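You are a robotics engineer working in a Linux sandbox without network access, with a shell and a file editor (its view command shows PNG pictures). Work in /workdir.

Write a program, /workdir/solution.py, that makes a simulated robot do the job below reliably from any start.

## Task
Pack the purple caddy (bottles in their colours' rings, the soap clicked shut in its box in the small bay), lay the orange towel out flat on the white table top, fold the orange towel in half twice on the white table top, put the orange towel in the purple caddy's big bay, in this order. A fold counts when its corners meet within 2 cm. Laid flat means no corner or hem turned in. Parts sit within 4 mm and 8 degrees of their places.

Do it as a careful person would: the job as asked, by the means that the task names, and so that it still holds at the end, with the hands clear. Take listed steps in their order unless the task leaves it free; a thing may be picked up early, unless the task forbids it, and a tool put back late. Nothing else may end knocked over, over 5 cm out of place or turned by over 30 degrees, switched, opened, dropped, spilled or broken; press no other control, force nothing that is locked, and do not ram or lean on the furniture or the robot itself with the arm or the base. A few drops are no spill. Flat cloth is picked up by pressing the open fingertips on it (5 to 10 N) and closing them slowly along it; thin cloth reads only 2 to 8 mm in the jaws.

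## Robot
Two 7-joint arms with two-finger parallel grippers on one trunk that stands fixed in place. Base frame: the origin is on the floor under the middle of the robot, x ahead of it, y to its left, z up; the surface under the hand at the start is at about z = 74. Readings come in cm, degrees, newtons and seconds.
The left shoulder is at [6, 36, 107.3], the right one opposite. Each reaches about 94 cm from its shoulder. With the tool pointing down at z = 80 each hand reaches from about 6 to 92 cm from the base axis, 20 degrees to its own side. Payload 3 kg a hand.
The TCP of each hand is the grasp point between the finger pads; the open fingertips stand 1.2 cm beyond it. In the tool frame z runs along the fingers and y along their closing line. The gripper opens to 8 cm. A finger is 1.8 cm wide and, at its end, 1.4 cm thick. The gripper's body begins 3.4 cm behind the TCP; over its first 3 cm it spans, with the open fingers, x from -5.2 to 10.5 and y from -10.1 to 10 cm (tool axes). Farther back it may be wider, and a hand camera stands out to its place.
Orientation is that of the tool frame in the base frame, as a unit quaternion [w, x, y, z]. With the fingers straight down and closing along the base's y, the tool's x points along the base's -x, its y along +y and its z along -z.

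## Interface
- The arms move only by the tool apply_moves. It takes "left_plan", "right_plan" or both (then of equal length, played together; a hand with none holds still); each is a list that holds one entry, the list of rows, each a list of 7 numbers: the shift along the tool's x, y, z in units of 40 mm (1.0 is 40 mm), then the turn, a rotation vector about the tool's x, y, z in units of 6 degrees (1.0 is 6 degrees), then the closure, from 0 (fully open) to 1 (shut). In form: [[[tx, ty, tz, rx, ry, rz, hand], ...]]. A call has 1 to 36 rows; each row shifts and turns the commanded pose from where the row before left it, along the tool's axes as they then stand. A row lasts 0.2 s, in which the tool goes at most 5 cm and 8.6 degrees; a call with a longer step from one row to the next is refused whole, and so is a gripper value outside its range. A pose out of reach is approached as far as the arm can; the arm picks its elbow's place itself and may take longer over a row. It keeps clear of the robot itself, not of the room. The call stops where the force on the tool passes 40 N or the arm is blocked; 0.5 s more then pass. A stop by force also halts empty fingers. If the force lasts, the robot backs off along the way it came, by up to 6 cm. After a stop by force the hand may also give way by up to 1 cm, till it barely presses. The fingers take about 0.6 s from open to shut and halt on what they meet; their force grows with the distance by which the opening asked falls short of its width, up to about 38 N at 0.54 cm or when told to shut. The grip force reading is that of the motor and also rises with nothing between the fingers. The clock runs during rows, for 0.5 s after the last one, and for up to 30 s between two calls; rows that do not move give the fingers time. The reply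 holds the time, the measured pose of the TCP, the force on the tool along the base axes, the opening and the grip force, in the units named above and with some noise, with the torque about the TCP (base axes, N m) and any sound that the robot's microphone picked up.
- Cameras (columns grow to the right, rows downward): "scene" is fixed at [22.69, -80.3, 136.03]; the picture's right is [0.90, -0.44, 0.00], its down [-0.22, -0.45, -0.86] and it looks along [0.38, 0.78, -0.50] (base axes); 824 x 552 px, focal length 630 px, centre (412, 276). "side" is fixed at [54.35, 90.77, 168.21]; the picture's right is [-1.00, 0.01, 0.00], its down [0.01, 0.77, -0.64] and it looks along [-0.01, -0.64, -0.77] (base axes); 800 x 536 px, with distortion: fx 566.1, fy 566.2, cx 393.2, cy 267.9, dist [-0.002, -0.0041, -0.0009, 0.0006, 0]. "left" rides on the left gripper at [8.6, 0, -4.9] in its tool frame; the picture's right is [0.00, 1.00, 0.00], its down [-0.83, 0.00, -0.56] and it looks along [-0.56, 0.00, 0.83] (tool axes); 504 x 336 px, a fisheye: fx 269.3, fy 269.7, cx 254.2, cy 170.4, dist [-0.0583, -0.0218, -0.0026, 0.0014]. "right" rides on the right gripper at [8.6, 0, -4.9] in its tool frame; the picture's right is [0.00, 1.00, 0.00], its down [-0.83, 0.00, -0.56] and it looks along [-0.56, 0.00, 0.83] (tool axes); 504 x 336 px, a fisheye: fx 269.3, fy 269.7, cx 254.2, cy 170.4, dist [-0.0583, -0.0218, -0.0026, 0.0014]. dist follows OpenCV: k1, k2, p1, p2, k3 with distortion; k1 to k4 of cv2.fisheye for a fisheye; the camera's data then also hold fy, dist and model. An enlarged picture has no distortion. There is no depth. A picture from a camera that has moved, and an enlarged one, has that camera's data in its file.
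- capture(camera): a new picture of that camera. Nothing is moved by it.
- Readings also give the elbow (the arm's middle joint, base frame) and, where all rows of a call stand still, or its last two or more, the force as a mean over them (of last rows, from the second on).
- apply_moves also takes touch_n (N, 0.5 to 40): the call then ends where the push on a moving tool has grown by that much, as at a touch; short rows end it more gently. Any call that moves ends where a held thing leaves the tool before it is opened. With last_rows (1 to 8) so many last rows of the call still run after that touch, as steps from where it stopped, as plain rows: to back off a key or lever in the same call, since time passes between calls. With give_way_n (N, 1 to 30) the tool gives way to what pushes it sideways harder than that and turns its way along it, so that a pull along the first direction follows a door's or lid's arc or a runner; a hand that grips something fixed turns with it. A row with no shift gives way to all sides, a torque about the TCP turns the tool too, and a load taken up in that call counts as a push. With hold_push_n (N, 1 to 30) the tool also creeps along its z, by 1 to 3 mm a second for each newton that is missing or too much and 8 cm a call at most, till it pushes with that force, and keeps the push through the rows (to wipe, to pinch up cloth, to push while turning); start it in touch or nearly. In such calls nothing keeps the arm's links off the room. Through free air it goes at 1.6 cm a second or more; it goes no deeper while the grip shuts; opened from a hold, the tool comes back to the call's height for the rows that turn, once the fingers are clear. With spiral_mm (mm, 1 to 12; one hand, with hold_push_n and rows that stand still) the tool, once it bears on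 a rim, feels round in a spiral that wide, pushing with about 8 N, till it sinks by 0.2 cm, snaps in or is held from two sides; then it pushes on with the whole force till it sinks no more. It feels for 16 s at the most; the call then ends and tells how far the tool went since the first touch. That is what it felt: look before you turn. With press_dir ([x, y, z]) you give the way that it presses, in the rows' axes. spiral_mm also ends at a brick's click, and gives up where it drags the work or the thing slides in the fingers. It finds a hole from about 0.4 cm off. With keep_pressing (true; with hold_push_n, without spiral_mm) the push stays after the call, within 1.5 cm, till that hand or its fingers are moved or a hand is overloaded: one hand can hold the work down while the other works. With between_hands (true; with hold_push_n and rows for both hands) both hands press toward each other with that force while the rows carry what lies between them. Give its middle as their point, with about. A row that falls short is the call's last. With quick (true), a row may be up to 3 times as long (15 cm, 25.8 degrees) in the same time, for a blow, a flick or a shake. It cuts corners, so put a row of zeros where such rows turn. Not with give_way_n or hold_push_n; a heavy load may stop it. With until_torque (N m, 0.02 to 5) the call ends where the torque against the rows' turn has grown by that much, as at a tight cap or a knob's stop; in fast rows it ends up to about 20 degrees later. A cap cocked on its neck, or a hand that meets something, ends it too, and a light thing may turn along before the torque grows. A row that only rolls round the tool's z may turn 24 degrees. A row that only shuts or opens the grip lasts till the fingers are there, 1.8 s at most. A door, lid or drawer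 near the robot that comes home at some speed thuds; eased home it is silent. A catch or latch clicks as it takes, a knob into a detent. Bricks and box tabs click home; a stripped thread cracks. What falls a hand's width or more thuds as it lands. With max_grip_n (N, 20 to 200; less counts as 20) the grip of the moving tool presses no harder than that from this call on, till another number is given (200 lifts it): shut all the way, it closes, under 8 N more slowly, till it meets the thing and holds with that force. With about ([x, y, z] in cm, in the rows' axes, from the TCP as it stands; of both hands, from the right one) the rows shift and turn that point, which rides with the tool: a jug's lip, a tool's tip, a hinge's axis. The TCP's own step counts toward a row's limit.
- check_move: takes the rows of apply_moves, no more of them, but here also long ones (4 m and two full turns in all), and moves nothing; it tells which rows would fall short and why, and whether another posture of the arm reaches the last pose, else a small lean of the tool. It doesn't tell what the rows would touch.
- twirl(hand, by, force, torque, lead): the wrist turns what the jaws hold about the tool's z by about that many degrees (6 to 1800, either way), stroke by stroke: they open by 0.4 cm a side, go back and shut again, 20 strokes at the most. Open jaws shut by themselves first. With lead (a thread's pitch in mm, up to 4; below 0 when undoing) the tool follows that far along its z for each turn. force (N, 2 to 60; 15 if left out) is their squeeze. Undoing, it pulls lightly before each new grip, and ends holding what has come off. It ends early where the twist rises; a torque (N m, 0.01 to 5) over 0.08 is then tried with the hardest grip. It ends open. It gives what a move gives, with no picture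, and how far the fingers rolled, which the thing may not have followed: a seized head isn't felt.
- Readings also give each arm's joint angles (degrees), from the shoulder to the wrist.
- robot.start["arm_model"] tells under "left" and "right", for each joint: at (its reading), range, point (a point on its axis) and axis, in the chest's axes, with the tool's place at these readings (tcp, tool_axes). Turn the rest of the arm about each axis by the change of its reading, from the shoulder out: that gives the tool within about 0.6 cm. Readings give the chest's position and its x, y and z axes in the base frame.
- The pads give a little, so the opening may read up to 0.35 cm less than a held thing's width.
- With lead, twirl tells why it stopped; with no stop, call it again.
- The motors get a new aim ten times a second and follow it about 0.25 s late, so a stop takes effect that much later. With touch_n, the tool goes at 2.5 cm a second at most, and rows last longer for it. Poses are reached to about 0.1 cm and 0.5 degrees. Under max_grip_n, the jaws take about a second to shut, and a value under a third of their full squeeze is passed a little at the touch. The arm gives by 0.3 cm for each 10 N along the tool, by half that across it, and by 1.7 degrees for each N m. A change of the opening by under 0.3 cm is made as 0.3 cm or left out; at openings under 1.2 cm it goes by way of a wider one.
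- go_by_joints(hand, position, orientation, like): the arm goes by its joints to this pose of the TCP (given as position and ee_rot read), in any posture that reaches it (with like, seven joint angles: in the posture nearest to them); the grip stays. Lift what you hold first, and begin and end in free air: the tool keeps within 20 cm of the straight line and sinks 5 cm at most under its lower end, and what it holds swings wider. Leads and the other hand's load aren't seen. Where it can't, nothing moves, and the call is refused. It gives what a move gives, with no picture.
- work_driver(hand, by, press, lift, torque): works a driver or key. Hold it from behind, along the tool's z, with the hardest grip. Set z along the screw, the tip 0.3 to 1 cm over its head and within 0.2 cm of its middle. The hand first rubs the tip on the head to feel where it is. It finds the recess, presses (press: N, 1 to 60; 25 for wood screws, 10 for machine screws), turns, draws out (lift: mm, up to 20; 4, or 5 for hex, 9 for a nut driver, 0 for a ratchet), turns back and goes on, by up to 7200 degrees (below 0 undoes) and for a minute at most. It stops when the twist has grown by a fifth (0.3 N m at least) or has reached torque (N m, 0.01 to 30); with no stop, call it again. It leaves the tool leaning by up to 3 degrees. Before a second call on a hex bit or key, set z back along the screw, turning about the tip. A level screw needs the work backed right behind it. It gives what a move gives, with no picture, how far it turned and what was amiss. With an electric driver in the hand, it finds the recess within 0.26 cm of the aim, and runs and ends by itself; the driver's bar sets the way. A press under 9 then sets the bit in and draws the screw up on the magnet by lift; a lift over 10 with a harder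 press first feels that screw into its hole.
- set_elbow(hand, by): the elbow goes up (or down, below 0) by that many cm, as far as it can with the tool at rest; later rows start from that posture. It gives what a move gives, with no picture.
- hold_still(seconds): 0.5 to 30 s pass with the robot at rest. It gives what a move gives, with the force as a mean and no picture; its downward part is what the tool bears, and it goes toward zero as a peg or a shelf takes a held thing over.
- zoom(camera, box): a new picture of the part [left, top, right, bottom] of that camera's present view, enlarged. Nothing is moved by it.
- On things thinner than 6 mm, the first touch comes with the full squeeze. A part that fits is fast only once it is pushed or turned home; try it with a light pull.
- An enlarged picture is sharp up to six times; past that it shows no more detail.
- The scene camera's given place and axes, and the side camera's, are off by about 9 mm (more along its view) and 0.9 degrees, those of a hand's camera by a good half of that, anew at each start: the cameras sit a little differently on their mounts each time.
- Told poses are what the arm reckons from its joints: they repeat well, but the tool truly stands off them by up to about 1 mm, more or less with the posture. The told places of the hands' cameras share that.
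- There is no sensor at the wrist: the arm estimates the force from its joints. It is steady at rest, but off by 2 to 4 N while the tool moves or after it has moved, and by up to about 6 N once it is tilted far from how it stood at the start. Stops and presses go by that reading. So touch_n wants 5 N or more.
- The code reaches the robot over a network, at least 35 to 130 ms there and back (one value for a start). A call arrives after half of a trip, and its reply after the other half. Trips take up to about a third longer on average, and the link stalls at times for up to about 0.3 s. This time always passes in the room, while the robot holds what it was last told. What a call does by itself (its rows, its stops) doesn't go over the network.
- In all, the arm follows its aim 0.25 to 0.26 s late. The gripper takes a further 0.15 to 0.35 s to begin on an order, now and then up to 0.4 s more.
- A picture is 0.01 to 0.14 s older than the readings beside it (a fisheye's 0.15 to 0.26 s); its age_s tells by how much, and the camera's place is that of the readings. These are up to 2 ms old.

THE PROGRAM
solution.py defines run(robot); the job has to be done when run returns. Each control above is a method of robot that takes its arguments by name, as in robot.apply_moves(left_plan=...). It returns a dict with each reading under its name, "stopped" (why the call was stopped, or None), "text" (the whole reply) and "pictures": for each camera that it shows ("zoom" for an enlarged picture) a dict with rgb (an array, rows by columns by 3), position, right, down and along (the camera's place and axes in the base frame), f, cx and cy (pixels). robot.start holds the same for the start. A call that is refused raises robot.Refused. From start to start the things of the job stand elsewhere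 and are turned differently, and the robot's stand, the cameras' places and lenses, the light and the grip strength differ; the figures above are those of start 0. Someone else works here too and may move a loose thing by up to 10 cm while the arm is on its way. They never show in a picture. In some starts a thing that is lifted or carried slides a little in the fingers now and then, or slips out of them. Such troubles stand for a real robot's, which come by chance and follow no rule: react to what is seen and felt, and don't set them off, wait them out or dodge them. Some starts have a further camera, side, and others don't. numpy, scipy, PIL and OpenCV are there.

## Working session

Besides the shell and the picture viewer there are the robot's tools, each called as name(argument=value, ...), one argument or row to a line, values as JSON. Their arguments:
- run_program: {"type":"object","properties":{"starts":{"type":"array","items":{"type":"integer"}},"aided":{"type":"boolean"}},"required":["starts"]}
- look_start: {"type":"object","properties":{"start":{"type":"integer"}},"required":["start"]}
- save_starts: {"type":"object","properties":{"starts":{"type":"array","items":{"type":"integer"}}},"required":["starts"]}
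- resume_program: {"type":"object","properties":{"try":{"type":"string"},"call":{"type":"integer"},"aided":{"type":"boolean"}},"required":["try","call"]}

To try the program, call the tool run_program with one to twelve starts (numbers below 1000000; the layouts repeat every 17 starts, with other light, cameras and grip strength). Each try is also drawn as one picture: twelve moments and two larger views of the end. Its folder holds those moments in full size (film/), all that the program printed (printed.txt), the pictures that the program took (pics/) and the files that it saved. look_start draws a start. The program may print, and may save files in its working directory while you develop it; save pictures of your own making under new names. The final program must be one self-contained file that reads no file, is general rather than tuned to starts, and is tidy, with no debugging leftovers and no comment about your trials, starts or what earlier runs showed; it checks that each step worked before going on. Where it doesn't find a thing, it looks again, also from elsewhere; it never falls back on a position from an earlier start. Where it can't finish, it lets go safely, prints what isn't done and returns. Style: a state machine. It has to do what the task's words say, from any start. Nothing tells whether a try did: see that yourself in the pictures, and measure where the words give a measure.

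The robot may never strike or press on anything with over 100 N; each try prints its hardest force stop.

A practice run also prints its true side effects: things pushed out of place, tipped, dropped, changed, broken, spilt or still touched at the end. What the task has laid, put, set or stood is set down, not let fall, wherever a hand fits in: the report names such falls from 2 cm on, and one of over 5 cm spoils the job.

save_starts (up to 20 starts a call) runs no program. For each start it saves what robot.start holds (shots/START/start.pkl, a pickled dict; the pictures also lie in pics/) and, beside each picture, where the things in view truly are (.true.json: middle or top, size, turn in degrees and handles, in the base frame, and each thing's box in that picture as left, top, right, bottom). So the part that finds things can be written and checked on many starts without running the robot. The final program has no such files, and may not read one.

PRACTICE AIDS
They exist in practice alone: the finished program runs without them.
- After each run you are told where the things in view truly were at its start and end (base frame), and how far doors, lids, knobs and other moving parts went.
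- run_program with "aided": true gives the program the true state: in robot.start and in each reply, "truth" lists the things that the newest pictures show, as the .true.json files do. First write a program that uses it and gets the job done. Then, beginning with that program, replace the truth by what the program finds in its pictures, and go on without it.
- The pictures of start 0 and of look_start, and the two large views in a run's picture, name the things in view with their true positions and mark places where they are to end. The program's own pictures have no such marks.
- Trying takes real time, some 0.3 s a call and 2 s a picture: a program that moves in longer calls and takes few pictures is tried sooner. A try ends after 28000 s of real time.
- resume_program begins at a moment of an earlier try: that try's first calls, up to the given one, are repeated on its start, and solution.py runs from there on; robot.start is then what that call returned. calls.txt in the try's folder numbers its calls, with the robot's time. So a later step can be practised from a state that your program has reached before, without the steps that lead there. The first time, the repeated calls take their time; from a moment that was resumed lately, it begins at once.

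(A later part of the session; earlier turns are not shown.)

View /tmp/m.png

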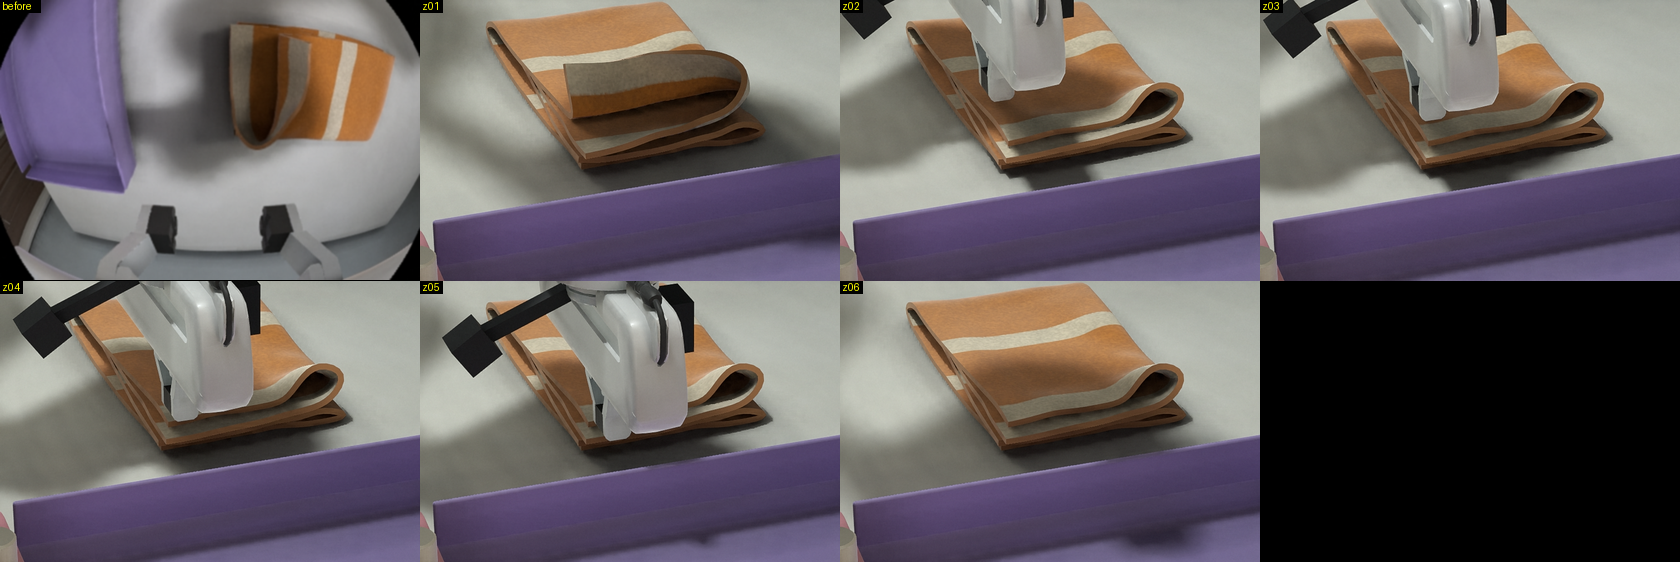

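```bash
cd /workdir
cat dev/survey.py dev/packing.py
```

```text
# ------------------------------------------------------------- looking round

class Survey:
    """Finds the table and what is on it with the cameras on the hands."""

    def __init__(self, rig, world, hands):
        self.rig, self.world, self.hands = rig, world, hands

    def overview(self, hand, x, y):
        self.hands.travel(hand, Pose(np.array([x, y, 112.0]), 0.0, np.array([-12.0, 0.0])))
        return self.rig.look(hand)

    def sweep(self, hand, y):
        return [self.overview(hand, x, y) for x in (43.0, 63.0)]

    def find_caddy(self, views):
        """Notes the caddy, the way round that it stands and which ring is where."""
        world, best = self.world, 0.3
        for caddy, _ in candidates(views, [CADDY], world.low, world.high)[:2]:
            for flip in (0.0, 180.0):
                caddy = caddy.nudged(np.r_[np.zeros(5), flip])
                for places in (RING_PLACES, RING_PLACES[::-1]):
                    rings = {bottle.colour: place for bottle, place in zip(BOTTLES, places)}
                    shown = np.mean([max(ring_at(view, colour, caddy.place(place + UP * RING_HEIGHT), 2.0)[1]
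                                         for view in views) for colour, place in rings.items()])
                    log('  caddy', caddy.p, caddy.yaw, 'rings', shown)  # DBG
                    if shown > best:
                        best, world.caddy, world.rings = shown, caddy, rings
        return world.caddy is not None

    def find_loose(self, views, makes):
        """Notes where these things stand; returns those that the views do not show."""
        world = self.world
        for make in makes:
            world.loose.pop(make.name, None)
        for colour in {make.colour for make in makes}:
            wanted = [make for make in makes if make.colour == colour]
            found = candidates(views, wanted, world.low, world.high, world.lookalikes(wanted[0]))[:len(wanted)]
            if len(found) == len(wanted):
                found.sort(key=lambda entry: -unevenness(entry[1], entry[0]))
                log('  found', colour, [(thing.p, thing.yaw, unevenness(view, thing)) for thing, view in found])  # DBG
                for make, (thing, _) in zip(wanted, found):
                    world.loose[make.name] = make.standing(thing.p, thing.yaw)
        return [make for make in makes if make.name not in world.loose]

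    def find_towel(self, views):
        """Notes the room that the towel takes up."""
        charts = [Chart(view, self.world.low, self.world.high, 0.4, UP * (TABLE_Z + 1.5)) for view in views]
        patches = [(chart, part) for chart in charts for part in chart.parts(chart.mask("orange"), 5.0, 60.0)[:1]]
        whole = [(chart, part) for chart, part in patches if not (chart.grown(part, 1.0) & ~chart.seen).any()]
        if patches:
            border = np.vstack([chart.border(part) for chart, part in (whole[:1] or patches)])
            core = (border + border.mean(axis=0)) / 2
            self.world.towel = [np.array([at(xy, TABLE_Z + z) for xy in ring]) for ring, z in ((border, 4.5), (core, 9.5))]

    def circle(self, hand, middle):
        """Views of a place from three sides."""
        self.hands.take_turn(hand)
        spoke, views = middle[:2] - SHOULDER[hand][:2], []
        middle = SHOULDER[hand][:2] + unit(spoke) * np.clip(norm(spoke), 42.0, 66.0)
        for yaw, shift, z in ((75.0, -7.0, 96.0), (-85.0, 2.0, 102.0), (-170.0, -3.0, 95.0)):
            xy = np.minimum(middle + [0.0, shift], [np.inf, self.world.high[1] - 12.0])
            self.hands.travel(hand, Pose(at(xy, z), heading(spoke) + SIDE[hand] * yaw))
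            views.append(self.rig.look(hand))
        return views

    def calibrate(self, hand, views, middle):
        """Views the place from several sides to learn how the camera sits on the hand; returns the things refitted."""
        world = self.world
        views += self.circle(hand, middle)
        things = [world.caddy] + list(world.loose.values())
        sightings = {thing: [outline for view in views for outline in outlines(view, thing, 3.0, world.lookalikes(thing))[:1]]
                     for thing in things}
        self.rig.mounts[hand], things, misfit = calibrated({thing: seen for thing, seen in sightings.items() if seen})
        for view in views:
            view.remount(self.rig.mounts[hand])
        log('mount', hand, self.rig.mounts[hand], 'misfit', misfit, [len(s) for s in sightings.values()])  # DBG
        if misfit > 0.08:
            raise Setback(f"the views of the {hand} camera do not agree")
        return {thing.name: thing for thing in things}

    def first_look(self):
        rig, world = self.rig, self.world
        lanes = {"left": rig.aim["left"].p[1] - 8.0, "right": rig.aim["right"].p[1] - 15.0}
        views = {hand: self.sweep(hand, lanes[hand]) for hand in HANDS}
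        for shift in (-20.0, -40.0, None):
            if self.find_caddy(views["right"] + views["left"]):
                break
            if shift is None:
                raise Setback("the caddy is not to be seen")
            views["right"] += self.sweep("right", max(lanes["right"] + shift, -65.0))
        world.low, world.high = table_round(views["left"] + views["right"], world.caddy)
        makes = BOTTLES + [SOAP, BOX, LID]
        if self.find_loose(views["left"] + views["right"], makes):
            self.search(makes)
        self.find_towel(views["right"] + views["left"])
        world.caddy = self.calibrate("right", views["right"], world.caddy.place([-10.0, 0.0, 0.0]))[CADDY.name]
        middle = np.mean([thing.p for thing in world.loose.values()], axis=0)
        found = self.calibrate("left", views["left"], middle)
        world.loose.update({name: thing for name, thing in found.items() if name in world.loose})
        world.low, world.high = table_round(views["left"] + views["right"], world.caddy)
        log('table', world.low - world.caddy.p[:2], world.high - world.caddy.p[:2], world.rings)  # DBG

    def search(self, makes):
        """Looks over the table, lane by lane, till all these things are found."""
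        world, views = self.world, []
        for hand, y in (("left", world.high[1] - 20.0), ("right", world.caddy.p[1] + 22.0),
                        ("left", world.high[1] - 32.0), ("right", world.caddy.p[1])):
            self.hands.take_turn(hand)
            views += self.sweep(hand, y)
            missing = self.find_loose(views, makes)
            if not missing:
                return
        raise Setback("not to be seen: " + ", ".join(make.name for make in missing))

    def both_lanes(self):
        """Views of the whole table."""
        views = []
        lanes = {"left": self.world.high[1] - 22.0, "right": self.world.caddy.p[1] + 14.0}
        for hand in sorted(HANDS, key=self.hands.parked):
            self.hands.take_turn(hand)
            views += self.sweep(hand, lanes[hand])
        return views

    def refit(self, thing, views, reach, hiders=()):
        """The thing where these views agree that it stands, within reach of its last place; None if they don't."""
        hiders = self.world.lookalikes(thing) + list(hiders)
        seen = [outline for view in views for outline in outlines(view, thing, reach, hiders)[:1]]
        found, misfit = fitted(thing, seen) if len(seen) > 1 else (None, np.inf)
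        log('   refit', thing.name, len(seen), misfit, found and found.p - thing.p)  # DBG
        return found if misfit < 0.1 + norm(thing.size) / 600.0 else None

    def stray(self, thing, views):
        """Looks for a thing that has left its place and may have fallen over."""
        world, hiders = self.world, self.world.lookalikes(thing)
        patches = []
        for view in views:
            chart = Chart(view, world.low, world.high, 0.3, UP * (TABLE_Z + 2.0))
            for other in hiders:
                chart.seen &= ~chart.inside(chart.cast(other.hull))
            patches += [(part.sum(), chart.xy[part].mean(axis=0)) for part in chart.parts(chart.mask(thing.colour), 3.0, 6.0)[:3]]
        tried = []
        for _, centre in sorted(patches, key=lambda patch: -patch[0]):
            if len(tried) < 3 and all(norm(centre - other) > 6.0 for other in tried):
                tried.append(centre)
                hand = min(HANDS, key=lambda h: abs(norm(centre - SHOULDER[h][:2]) - 45.0))
                found = fitted_however_it_lies(thing, centre, self.circle(hand, centre), hiders)
                if found is not None:
                    return found
        raise Setback(f"the {thing.name} is not to be seen on the table")

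    def inspect_caddy(self):
        """Views of the caddy's small bays."""
        return self.circle("right", self.world.caddy.place([-12.0, 0.0, 0.0]))

    def review(self):
        """Looks the table over again and notes where everything has come to lie."""
        world, views = self.world, self.both_lanes()
        caddy = self.refit(world.caddy, views, 12.0)
        if caddy is None and self.find_caddy(views):
            caddy = self.refit(world.caddy, views, 3.0)
        if caddy is not None and norm(caddy.p - world.caddy.p) + abs(wrap(caddy.yaw - world.caddy.yaw)) / 3.0 > 0.6:
            world.caddy = caddy
        self.find_towel(views)
        strays = []
        for name in sorted(world.loose, key=lambda name: name != BOX.name):
            thing = world.loose[name]
            in_place = name != LID.name and world.off_place(thing, views) < 1.0
            found = world.goal(thing) if in_place else self.refit(thing.on_table(), views, 6.0)
            world.loose[name] = found or thing
            strays += [thing] * (found is None)
        for thing in strays:
            world.loose[thing.name] = self.stray(thing, views)


# ------------------------------------------------------------------ packing

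# The lid fits too closely to be set straight down. It goes on corner first and draws the box into line as it levels.
# Each stage: where that corner is, along, across and above its seat, and how much higher the next corners are.
LID_CORNER = np.array([4.1, 2.5, 0.0])
LID_STAGES = ((0.3, 0.3, 1.3, 1.0), (0.3, 0.3, 0.0, 1.0), (0.3, 0.3, 0.0, 1.0), (0.05, 0.05, 0.0, 0.95), (0.0, 0.0, 0.05, 0.6),
              (-0.4, 0.0, 0.05, 0.55), (-0.4, -0.4, 0.05, 0.55), (-0.6, -0.4, 0.05, 0.45), (-0.6, -0.7, 0.05, 0.4),
              (-0.8, -0.7, 0.05, 0.3), (-0.8, -0.95, 0.05, 0.2), (-0.9, -1.05, 0.1, 0.0))


class Packing:
    """The steps that fill the caddy."""

    def __init__(self, rig, world, hands):
        self.rig, self.world, self.hands = rig, world, hands
        self.lid_turn = 0.0           # which corner of the lid goes first

    def plan_for(self, thing):
        world = self.world
        plan = world.transfer(thing, world.goal(thing))
        if plan is None:
            box_blocked = thing.name in (SOAP.name, LID.name) and world.can_take(thing)
            self.hands.drag(world.loose[BOX.name] if box_blocked else thing)
            raise Setback(f"there was no room to move the {thing.name}")
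        return plan

    def fetch(self, name):
        """Gets a loose thing into a hand that can put it in its place, by way of stops on the table where needed.
        Returns that hand and its pose at the place."""
        world, hands = self.world, self.hands
        for _ in range(5):
            plan = hands.take(name, self.plan_for)
            if norm(plan.goal.p - world.goal(plan.goal).p) < 0.1:
                return plan.hand, plan.put
            hands.lower(plan.hand, plan.put, 6.0)
            world.loose[name] = hands.release(plan.hand)
        raise Setback(f"the {name} does not get nearer to its place")

    def lookouts(self, hand, pose, lead):
        """Poses beside this one from which the load's place shows; first those within reach, over the table and over low ground."""
        world, load = self.world, self.hands.loads[hand]
        ahead, aside = (at(unit(pose.R[:2, k]), 0.0) for k in (0, 1))
        shifts = [-lead * ahead] + [side * (load.thing.size[1] + 2.0) * aside - 0.5 * lead * ahead for side in (-1, 1)]
        obstacles = world.obstacles()

        def drawbacks(hover):
            inside = min((hover.p[:2] - world.low).min(), (world.high - hover.p[:2]).min())
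            return (reach_margin(hand, hover.raised(5.0)) < 0.5, inside < 4.5,
                    max(obstacles.ground(load.at(hover).hull, 1.5).max(), TABLE_Z + 5.0))
        return sorted((pose.moved(shift) for shift in shifts), key=drawbacks)

    def sight_place(self, hand, pose, lead, find):
        """Hovers beside the load's place and has `find` note where that is now; returns the pose there."""
        hands, load = self.hands, self.hands.loads[hand]
        for choice, margin in ((0, 1.8), (1, 1.8), (0, 6.0)):
            hands.carry(hand, self.lookouts(hand, pose, lead)[choice], margin)
            before = self.world.goal(load.thing)
            if find(self.rig.look(hand), load.at(self.rig.pose(hand))):
                goal = self.world.goal(load.thing)
                pose = load.pose_for(goal, pose)
                if norm(goal.p - before.p) < 1.0:
                    return pose
        raise Setback(f"the place for the {load.thing.name} is not where it was")

    def find_ring(self, view, bottle):
        world = self.world
        top = world.goal(bottle).p + UP * RING_HEIGHT
        found, shown = ring_at(view, bottle.colour, top, 1.0)
        log('   ring', found - top, shown)  # DBG
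        if shown > 0.4:
            world.caddy = world.caddy.nudged(np.r_[found - top, np.zeros(3)])
            report(self.rig, world.caddy, 'by ring')  # DBG
        return shown > 0.4

    def find_box(self, view, load=None):
        found = self.world.follow(view, BOX.name, 12.0, load)
        report(self.rig, found, 'as target')  # DBG
        return found is not None

    def insert(self, hand, pose, lift=0.0):
        """Lowers the load into its place and lets go of it there."""
        name = self.hands.loads[hand].thing.name
        high = self.hands.lower(hand, pose)
        log('   stays high by', high)  # DBG
        if high > 1.4:
            raise Setback(f"the {name} does not go into its place")
        self.rig.go({hand: self.rig.aim[hand].raised(lift)})
        self.world.loose[name] = self.hands.release(hand)

    def confirm(self, thing, view, tolerance):
        if self.world.off_place(thing, [view]) > tolerance:
            raise Setback(f"the {thing.name} is not in its place")

    def arrived(self, name):
        thing = self.world.loose[name]
        return thing.R[2, 2] > 0.99 and norm(thing.p - self.world.goal(thing).p) < 0.7

    def bottle(self, bottle):
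        world = self.world
        if not self.arrived(bottle.name):
            hand, pose = self.fetch(bottle.name)
            self.insert(hand, self.sight_place(hand, pose, 4.8, self.find_ring))
            self.confirm(bottle, self.rig.look(hand), 1.3)
        del world.loose[bottle.name]
        world.packed[bottle.name] = bottle

    def soap(self):
        world = self.world
        if not self.arrived(SOAP.name):
            hand, pose = self.fetch(SOAP.name)
            self.insert(hand, self.sight_place(hand, pose, 3.0, self.find_box), 0.15)
            view = self.rig.look(hand)
            self.find_box(view)
            self.confirm(SOAP, view, 0.8)
        del world.loose[SOAP.name]
        world.loose[BOX.name] = replace(world.loose[BOX.name], cap=FILLED_BOX.cap)

    def lid(self):
        rig, world, hands = self.rig, self.world, self.hands
        hand, pose = self.fetch(LID.name)
        pose = self.sight_place(hand, pose, 3.0, self.find_box)
        hands.carry(hand, pose)
        self.lid_turn += 180.0
        seat, load = world.goal(LID).nudged(np.r_[np.zeros(5), self.lid_turn]), hands.loads[hand]
        path = []
        for *shift, rise in LID_STAGES:
            R = seat.R @ turn(np.degrees([-rise / 2 / LID_CORNER[1], rise / 2 / LID_CORNER[0], 0.0]))
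            path.append(load.pose_for(replace(seat, p=seat.place(LID_CORNER + shift) - R @ LID_CORNER, R=R), pose))
        rig.go({hand: path[0]})
        rig.settle(hand, path[0])
        rig.sounds = ""
        stopped = rig.move({hand: path[1:]}, 0.17, touch_n=16.0) or not rig.move({hand: rig.aim[hand].raised(-0.9)}, 0.2, touch_n=6.0)
        high = rig.pose(hand).p[2] - pose.p[2]
        st(rig, f'hooked, high {high:.2f}', [hand])  # DBG
        hands.check_grip(hand, LID.size[1], LID.name)
        if stopped or abs(high) > 0.22:
            raise Setback("the lid does not go down on the box")
        lid = hands.release(hand)
        world.loose[BOX.name] = SHUT_BOX.standing(at(lid.p, TABLE_Z), lid.yaw)

    def click(self):
        """Presses on the lid till it is heard to snap."""
        rig, world, hands = self.rig, self.world, self.hands
        for force in (26.0, 35.0):
            box = world.loose[BOX.name]
            hand, top = hands.poke(box)
            if world.follow(rig.look(hand), BOX.name, 12.0) is None or norm(world.loose[BOX.name].p - box.p) > 1.0:
                raise Setback("the soap box is not where it was")
            rig.opening[hand] = 1.0
            rig.go({hand: [top.raised(4.0), top.raised(1.2)]}, 2.0)
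            rig.move({hand: top.raised(-1.9)}, 0.2, touch_n=force)
            st(rig, 'pressed', [hand])  # DBG
            rig.go({hand: top.raised(6.0)})
            rig.opening[hand] = FULL_OPENING
            if "snap" in rig.sounds or "click" in rig.sounds:
                return
        raise Setback("the lid was not heard to click")

    def box(self):
        self.insert(*self.fetch(BOX.name))
        box = self.world.loose[BOX.name]
        self.world.loose[BOX.name] = replace(BOX_IN_BAY, p=box.p, R=box.R)

    def check(self, views, tolerance):
        """Tells whether the soap box sits in its bay, and notes as loose a bottle that is not in its ring."""
        world = self.world
        for bottle in BOTTLES:
            if world.off_place(bottle, views, 2) > 0.0:
                world.loose[bottle.name] = world.goal(world.packed.pop(bottle.name))
                raise Setback(f"the {bottle.name} is not in its ring")
        off = world.off_place(BOX_IN_BAY, views)
        log('   true box', true_of(self.rig, BOX.name) and true_of(self.rig, BOX.name)['centre'], 'goal', world.goal(BOX).p)  # DBG
        if off > 1.5:
            raise Setback("the soap box is not in its bay")
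        if off < tolerance:
            del world.loose[BOX.name]
            world.packed[BOX.name] = BOX_IN_BAY
        return off < tolerance
```

```bash
cd /workdir; cat dev/world.py; sed -n 60,148p dev/view.py; sed -n 1,75p dev/plan.py
```

```text
# --------------------------------------------------------------- the table

HANDY = np.array([48.0, 0.0, TABLE_Z])       # both hands reach this part of the table with ease


class World:
    """Where the table and the things on it were last seen."""

    def __init__(self):
        self.low, self.high = np.array([15.0, -90.0]), np.array([115.0, 90.0])
        self.caddy = None
        self.rings = {}               # colour: place in the caddy
        self.loose = {}               # name: thing that is not in its place yet
        self.packed = {}              # name: thing that is in the caddy
        self.towel = []               # clouds of points round the towel

    def goal(self, thing):
        """The thing as it is to stand in the end."""
        if thing.round:
            return thing.standing(self.caddy.place(self.rings[thing.colour]), 0.0)
        if thing.name == BOX.name:
            return thing.standing(self.caddy.place(SMALL_BAY), self.caddy.yaw + 90.0)
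        box = self.loose[BOX.name]
        return thing.standing(box.place(UP * (SOAP_SEAT if thing.name == SOAP.name else LID_SEAT)), box.yaw)

    def things(self, *but):
        every = list(self.loose.values()) + [self.goal(thing) for thing in self.packed.values()]
        return [thing for thing in every if thing.name not in but]

    def lookalikes(self, thing):
        """What else has this thing's colour and is not right under or over it."""
        rings = [Thing("ring", colour, RING, p=self.caddy.place(place)) for colour, place in self.rings.items()]
        return [other for other in self.things(thing.name) + rings
                if other.colour == thing.colour and norm((other.centre - thing.centre)[:2]) > 2.0]

    def obstacles(self, *but):
        clouds = [self.caddy.place(part) for part in CADDY_PARTS]
        for thing in self.things(*but):
            clouds += [thing.points] if thing.cap is None else [thing.points, thing.place(thing.cap)]
        return Obstacles(clouds + self.towel, self.high[1])

    def grid(self, cell):
        """Places all over the table, and how far each is from its edge."""
        x, y = (np.arange(low + cell, high - cell, cell) for low, high in zip(self.low, self.high))
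        places = lattice(x, y).reshape(len(x), len(y), 2)
        return places, np.minimum(places - self.low, self.high - places).min(axis=2)

    def free_spots(self, thing, near):
        """Places on the table with room round them, those close to `near` first."""
        places, inside = self.grid(3.0)
        spots = places[inside > 7.0]
        gaps = self.obstacles(thing.name).beside(spots).min(axis=1).clip(max=10.0)
        cost = np.linalg.norm(spots - near[:2], axis=1) - 3.0 * gaps
        return [at(spots[k], TABLE_Z) for k in np.argsort(cost) if gaps[k] > thing.size[0] / 2 + 2.0]

    def low_way(self, hand, thing, start, end):
        """A way for a carried thing that keeps off the table's edge and goes round what it would have to pass over."""
        places, inside = self.grid(2.0)
        ground = self.obstacles().ground(places.reshape(-1, 2), thing.size[0] / 2 + 2.5).reshape(inside.shape)
        spokes = places - SHOULDER[hand][:2]
        radius, across = np.linalg.norm(spokes, axis=2), -SIDE[hand] * np.degrees(np.arctan2(spokes[..., 1], spokes[..., 0]))
        strain = np.maximum.reduce([radius - 74.0, 29.0 - radius, across - 64.0, 0.0 * radius])
        return cheapest_way(places, 0.8 * (ground - TABLE_Z) + 0.3 * (8.0 - inside).clip(0.0) + 3.0 * strain, start, end)

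    def transfer(self, thing, goal):
        """The next step toward the goal: all the way, or to a stop from where a hand can go on. None if there is none."""
        if not thing.upright:
            return self.righting(thing)
        into_box = thing.name in (SOAP.name, LID.name)
        round_thing, round_goal = self.obstacles(thing.name), self.obstacles(thing.name, BOX.name * into_box)
        direct = best_transfer(thing, goal, round_thing, round_goal, PITCHES[:5])
        if direct is not None and direct.score > 0.5:
            return direct
        options = [] if direct is None else [(direct.score + 1.0, direct)]
        for spot in self.free_spots(thing, HANDY)[:24:2]:
            for yaw in (0.0,) if thing.round else (0.0, 90.0, 45.0, 135.0):
                stop = thing.standing(spot, yaw)
                second = best_transfer(stop, goal, round_thing, round_goal, PITCHES[:3])
                first = second and best_transfer(thing, stop, round_thing, round_thing)
                if first and norm(spot - thing.p) + abs(wrap(yaw - thing.yaw, 180.0)) * (not thing.round) > 5.0:
                    options.append((min(first.score, second.score) + 0.1 * (first.score + second.score), first))
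            if options and max(score for score, _ in options) > 3.0:
                break
        return max(options, key=lambda option: option[0])[1] if options else None

    def can_take(self, thing):
        obstacles = self.obstacles(thing.name)
        return any(best_hold(hand, thing, pitch, PLAY_TO_TAKE, obstacles)[0] > 0.0
                   for hand in HANDS for pitch in (0.0, -20.0, 20.0))

    def righting(self, thing):
        """The step that stands a fallen thing up, or that first lays a bottle where there is room for that."""
        obstacles = self.obstacles(thing.name)
        spots = self.free_spots(thing, (thing.centre + 2.0 * HANDY) / 3.0)[:120:4]
        stops = [(thing.standing(spot, thing.yaw), RIGHTING_PITCHES) for spot in spots]
        if thing.round:
            stops += [(thing.lying(spot + UP * thing.size[0] / 2, yaw), (-90.0, 90.0))
                      for spot in spots[:6] for yaw in (180.0, 90.0, -90.0)]
        ways = (best_transfer(thing, stop, obstacles, obstacles, pitches) for stop, pitches in stops)
        return next((way for way in ways if way is not None and way.score > 0.5), None)

    def follow(self, view, name, reach, load=None):
        """Looks for a loose thing within reach of its last place and notes the new one; None if it is not seen."""
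        thing = self.loose[name]
        hiders = self.lookalikes(thing) + ([load] if load else [])
        allowed = 0.27 if thing.p[2] > TABLE_Z + 0.3 else 0.17          # its colour shines on the walls of a bay
        for span in sorted({2.0, reach}):
            for outline in outlines(view, thing, span, hiders)[:2]:
                found, misfit = fitted(thing, [outline])
                if norm(found.p - thing.p) > 1.0 or misfit > 0.08:
                    found, misfit = min((found, misfit), fitted_any_way_round(found, [outline]), key=lambda fit: fit[1])
                log('   follow', name, 'whole', outline.whole, 'misfit', misfit, 'moved', found.p - thing.p)  # DBG
                if misfit < allowed and outline.whole > (0.3 if norm(found.p - thing.p) < 1.0 else 0.9):
                    self.loose[name] = found
                    return found
        return None

    def off_place(self, thing, views, witnesses=1):
        """How far the thing is from its goal, where so many views have to show it. A ring leaves no play."""
        goal = self.goal(thing)
        log('   shown', thing.name, [shown_share(view, goal) for view in views])  # DBG
        if sum(shown_share(view, goal) > 0.72 for view in views) < witnesses:
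            return np.inf
        if thing.round:
            return 0.0
        seen = [outline for view in views for outline in outlines(view, goal, 2.0, self.lookalikes(goal))[:1]]
        found, misfit = fitted(goal, seen) if seen else (goal, np.inf)
        log('   placed', thing.name, [len(o.normals) for o in seen], misfit, found.p - goal.p, wrap(found.yaw - goal.yaw))  # DBG
        return np.inf if misfit > 0.25 or abs(wrap(found.yaw - goal.yaw, 180.0)) > 6.0 else norm(found.p - goal.p)
class Chart:
    """What one view shows of a plane, laid out as a grid of cells between two corners."""

    def __init__(self, view, low, high, cell=0.2, origin=UP * TABLE_Z, axes=np.eye(3)):
        self.view, self.low, self.cell, self.origin, self.axes = view, np.array(low, float), cell, origin, axes
        x, y = np.meshgrid(np.arange(low[0], high[0], cell), np.arange(low[1], high[1], cell), indexing="ij")
        self.xy = np.stack([x, y], axis=-1)
        pixels, self.seen = view.project(self.points(self.xy))
        self.seen[[0, -1]] = self.seen[:, [0, -1]] = False
        self.rgb = cv2.remap(view.rgb, pixels.clip(-9.0, 9999.0).astype(np.float32), None, cv2.INTER_LINEAR)
        self.hue, self.saturation, self.brightness = cv2.split(cv2.cvtColor(self.rgb, cv2.COLOR_RGB2HSV))

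    @staticmethod
    def facing(view, centre, radius):
        """The chart round a point, square to the line of sight."""
        back = unit(view.p - centre)
        across = unit(np.cross(view.R[:, 1], back))
        cell = max(norm(view.p - centre) / view.focal[0] / 1.3, radius / 250.0)
        return Chart(view, [-radius] * 2, [radius] * 2, cell, centre, np.array([across, np.cross(back, across), back]))

    def points(self, xy):
        return self.origin + xy @ self.axes[:2]

    def cast(self, points):
        """Where these points of the room show on the chart."""
        eye, rays = self.axes @ (self.view.p - self.origin), (points - self.view.p) @ self.axes.T
        return eye[:2] - rays[..., :2] * eye[2] / np.minimum(rays[..., 2:], -0.1)

    def disc(self, radius):
        size = 2 * max(1, int(round(radius / self.cell))) + 1
        return cv2.getStructuringElement(cv2.MORPH_ELLIPSE, (size, size))

    def grown(self, mask, radius):
        """The mask with its border moved out by that radius, and by one cell at least."""
        distance = cv2.distanceTransform((~mask).astype(np.uint8), cv2.DIST_L2, cv2.DIST_MASK_PRECISE)
        return distance <= max(1.2, radius / self.cell)

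    def mask(self, colour, speck=0.2):
        middle, spread, least = COLOURS[colour]
        mask = (abs(wrap(self.hue - middle)) < spread) & (self.saturation > least) & (self.brightness > 15)
        return self.grown(~self.grown(~(mask & self.seen), speck), speck)

    def parts(self, mask, gap, least):
        """The mask's parts of at least that area, largest first; gaps up to that width are bridged."""
        labels, count = ndimage.label(self.grown(mask, gap / 2))
        areas = np.bincount(labels[mask], minlength=count + 1) * self.cell ** 2
        return [mask & (labels == k) for k in np.argsort(-areas) if k and areas[k] >= least]

    def cells(self, xy):
        index = np.round((np.asarray(xy) - self.low) / self.cell).astype(int)
        return tuple(np.moveaxis(index.clip(0, np.array(self.seen.shape) - 1), -1, 0))

    def border(self, mask):
        contours, _ = cv2.findContours(mask.astype(np.uint8), cv2.RETR_EXTERNAL, cv2.CHAIN_APPROX_NONE)
        return np.concatenate(contours)[:, 0, ::-1] * self.cell + self.low

    def inside(self, xy):
        """The cells within the convex hull of these points of the chart."""
        corners = np.round((xy - self.low) / self.cell).clip(-3e4, 3e4).astype(np.int32)[:, ::-1]
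        mask = np.zeros(self.seen.shape, np.uint8)
        return cv2.fillConvexPoly(mask, cv2.convexHull(np.ascontiguousarray(corners)), 1) > 0


BEARINGS = direction(np.arange(0.0, 360.0, 7.5))


class Outline:
    """A patch of a chart as the planes through the camera that touch it, one for each bearing.
    Bearings where the patch is cut off, or where the body `cover` may hide it, are left out."""

    def __init__(self, chart, mask, cover=None):
        self.view = chart.view
        border = chart.border(mask)
        reach = border @ BEARINGS
        cut = chart.grown(~chart.seen, 0.25 + chart.cell)[chart.cells(border)]
        extent = reach.max(axis=0)
        whole = reach[cut].max(axis=0, initial=-np.inf) < extent - 0.3
        self.whole = whole.mean()
        if cover is not None:
            whole &= (chart.cast(cover) @ BEARINGS).max(axis=0) < extent - 0.3
        bearings = BEARINGS.T[whole]
        tips = border[reach.argmax(axis=0)[whole]] + 0.4 * chart.cell * bearings
        normals = np.cross(chart.points(tips) - self.view.p, bearings @ [[0, 1], [-1, 0]] @ chart.axes[:2])
        self.normals = normals / np.linalg.norm(normals, axis=1, keepdims=True) @ self.view.R
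        self.weight = 20.0 / max(20.0, norm(chart.origin - self.view.p))

    def misfit(self, points):
        """By how much the body with these points passes the outline, weighted for distance."""
        return self.weight * (self.view.local(points) @ self.normals.T).max(axis=0)


# ---------------------------------------------------------------- planning

def lattice(*axes):
    return np.stack(np.meshgrid(*axes, indexing="ij"), axis=-1).reshape(-1, len(axes))


HAND_BODY = np.vstack([lattice([-3.4, 0.0, 3.4], np.linspace(-10.3, 10.3, 13), [-3.4]),
                       lattice(np.linspace(-5.4, 10.7, 10), [-2.0, 0.0, 2.0], [-3.4]),
                       lattice([-5.5, 0.0, 5.5], [-5.5, 0.0, 5.5], [-9.0, -15.0, -21.0, -27.0])])


def hand_points(pose, opening):
    """Points over the hand and the wrist."""
    fingers = [lattice([-0.9, 0.9], [side * (opening / 2 + y) for side in (-1, 1) for y in (0.0, thick)], [z])
               for z, thick in ((TIP, 1.4), (-1.0, 2.0), (-3.0, 3.0))]
    return np.vstack([HAND_BODY] + fingers) @ pose.R.T + pose.p


class Obstacles:
    """Upright prisms round the given clouds of points, the table under them and the room to its left."""

    def __init__(self, clouds, left_edge):
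        self.extents = np.array([(cloud[:, :2] @ BEARINGS).max(axis=0) for cloud in clouds])
        self.tops = np.array([cloud[:, 2].max() for cloud in clouds])
        self.left_edge = left_edge

    def beside(self, points):
        """How far each point is from each prism, as seen from above."""
        return ((points[:, :2] @ BEARINGS)[:, None] - self.extents).max(axis=2)

    def ground(self, points, radius):
        """The greatest height of anything within that radius of each point."""
        return np.where(self.beside(points) < radius, self.tops, TABLE_Z).max(axis=1)

    def clearance(self, points):
        gap = np.maximum(self.beside(points), points[:, 2:] - self.tops).min()
        return min(gap, points[:, 2].min() - TABLE_Z + 0.6, self.left_edge + 3.5 - points[:, 1].max())


PITCHES = (0.0, -10.0, 10.0, -20.0, 20.0, -30.0, 30.0, -40.0)
RIGHTING_PITCHES = (0.0, -20.0, 20.0, -40.0, -70.0, -80.0)
PLAY_TO_TAKE, PLAY_TO_LEAVE = 1.7, 1.1       # how much wider than a thing the jaws are opened


def grip_width(thing, pose):
    """How wide the thing is between the fingers of a hand in this pose."""
    part = thing.cap if (pose.p - thing.p) @ thing.R[:, 2] > thing.size[2] else thing.body
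    return np.ptp(part[:, 1])


def holds(hand, thing, pitch):
    """The poses of the tool round the thing that have this pitch against its axis."""
    point = thing.place(UP * (thing.hold if abs(pitch) < 45.0 else 6.0))
    for spin in np.arange(0.0, 360.0, 15.0 if thing.round else 180.0):
        R = thing.R @ turn_z(spin) @ turn([0.0, -pitch, 0.0]) @ FINGERS_DOWN
        inward = unit(R[:2, 2]) @ unit((SHOULDER[hand] - point)[:2])
        if abs(R[2, 1]) < 0.55 and R[2, 2] < (-0.1 if inward > 0.6 else -0.7):
            yield unwound(hand, Pose.of(point, R))


def best_hold(hand, thing, pitch, play, obstacles):
    """The best pose of the hand round the thing with that pitch and its score, which is below zero if there is none."""
    best = (-1.0, None)
    for pose in holds(hand, thing, pitch):
        reach = min(reach_margin(hand, pose), reach_margin(hand, pose.at_height(92.0)), 4.0)
        if reach > 0.0:
            room = min(obstacles.clearance(hand_points(pose, grip_width(thing, pose) + play)) - 0.2, 1.5)
            score = min(reach, 9.0 * room) + 0.1 * (reach + room)
            score = max(score - 0.002 * abs(wrist_roll(hand, pose)[0]) - 5.0 * abs(pose.R[2, 1]), 0.01)
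            if room > 0.0 and score > best[0]:
                best = (score, pose)
    return best
```

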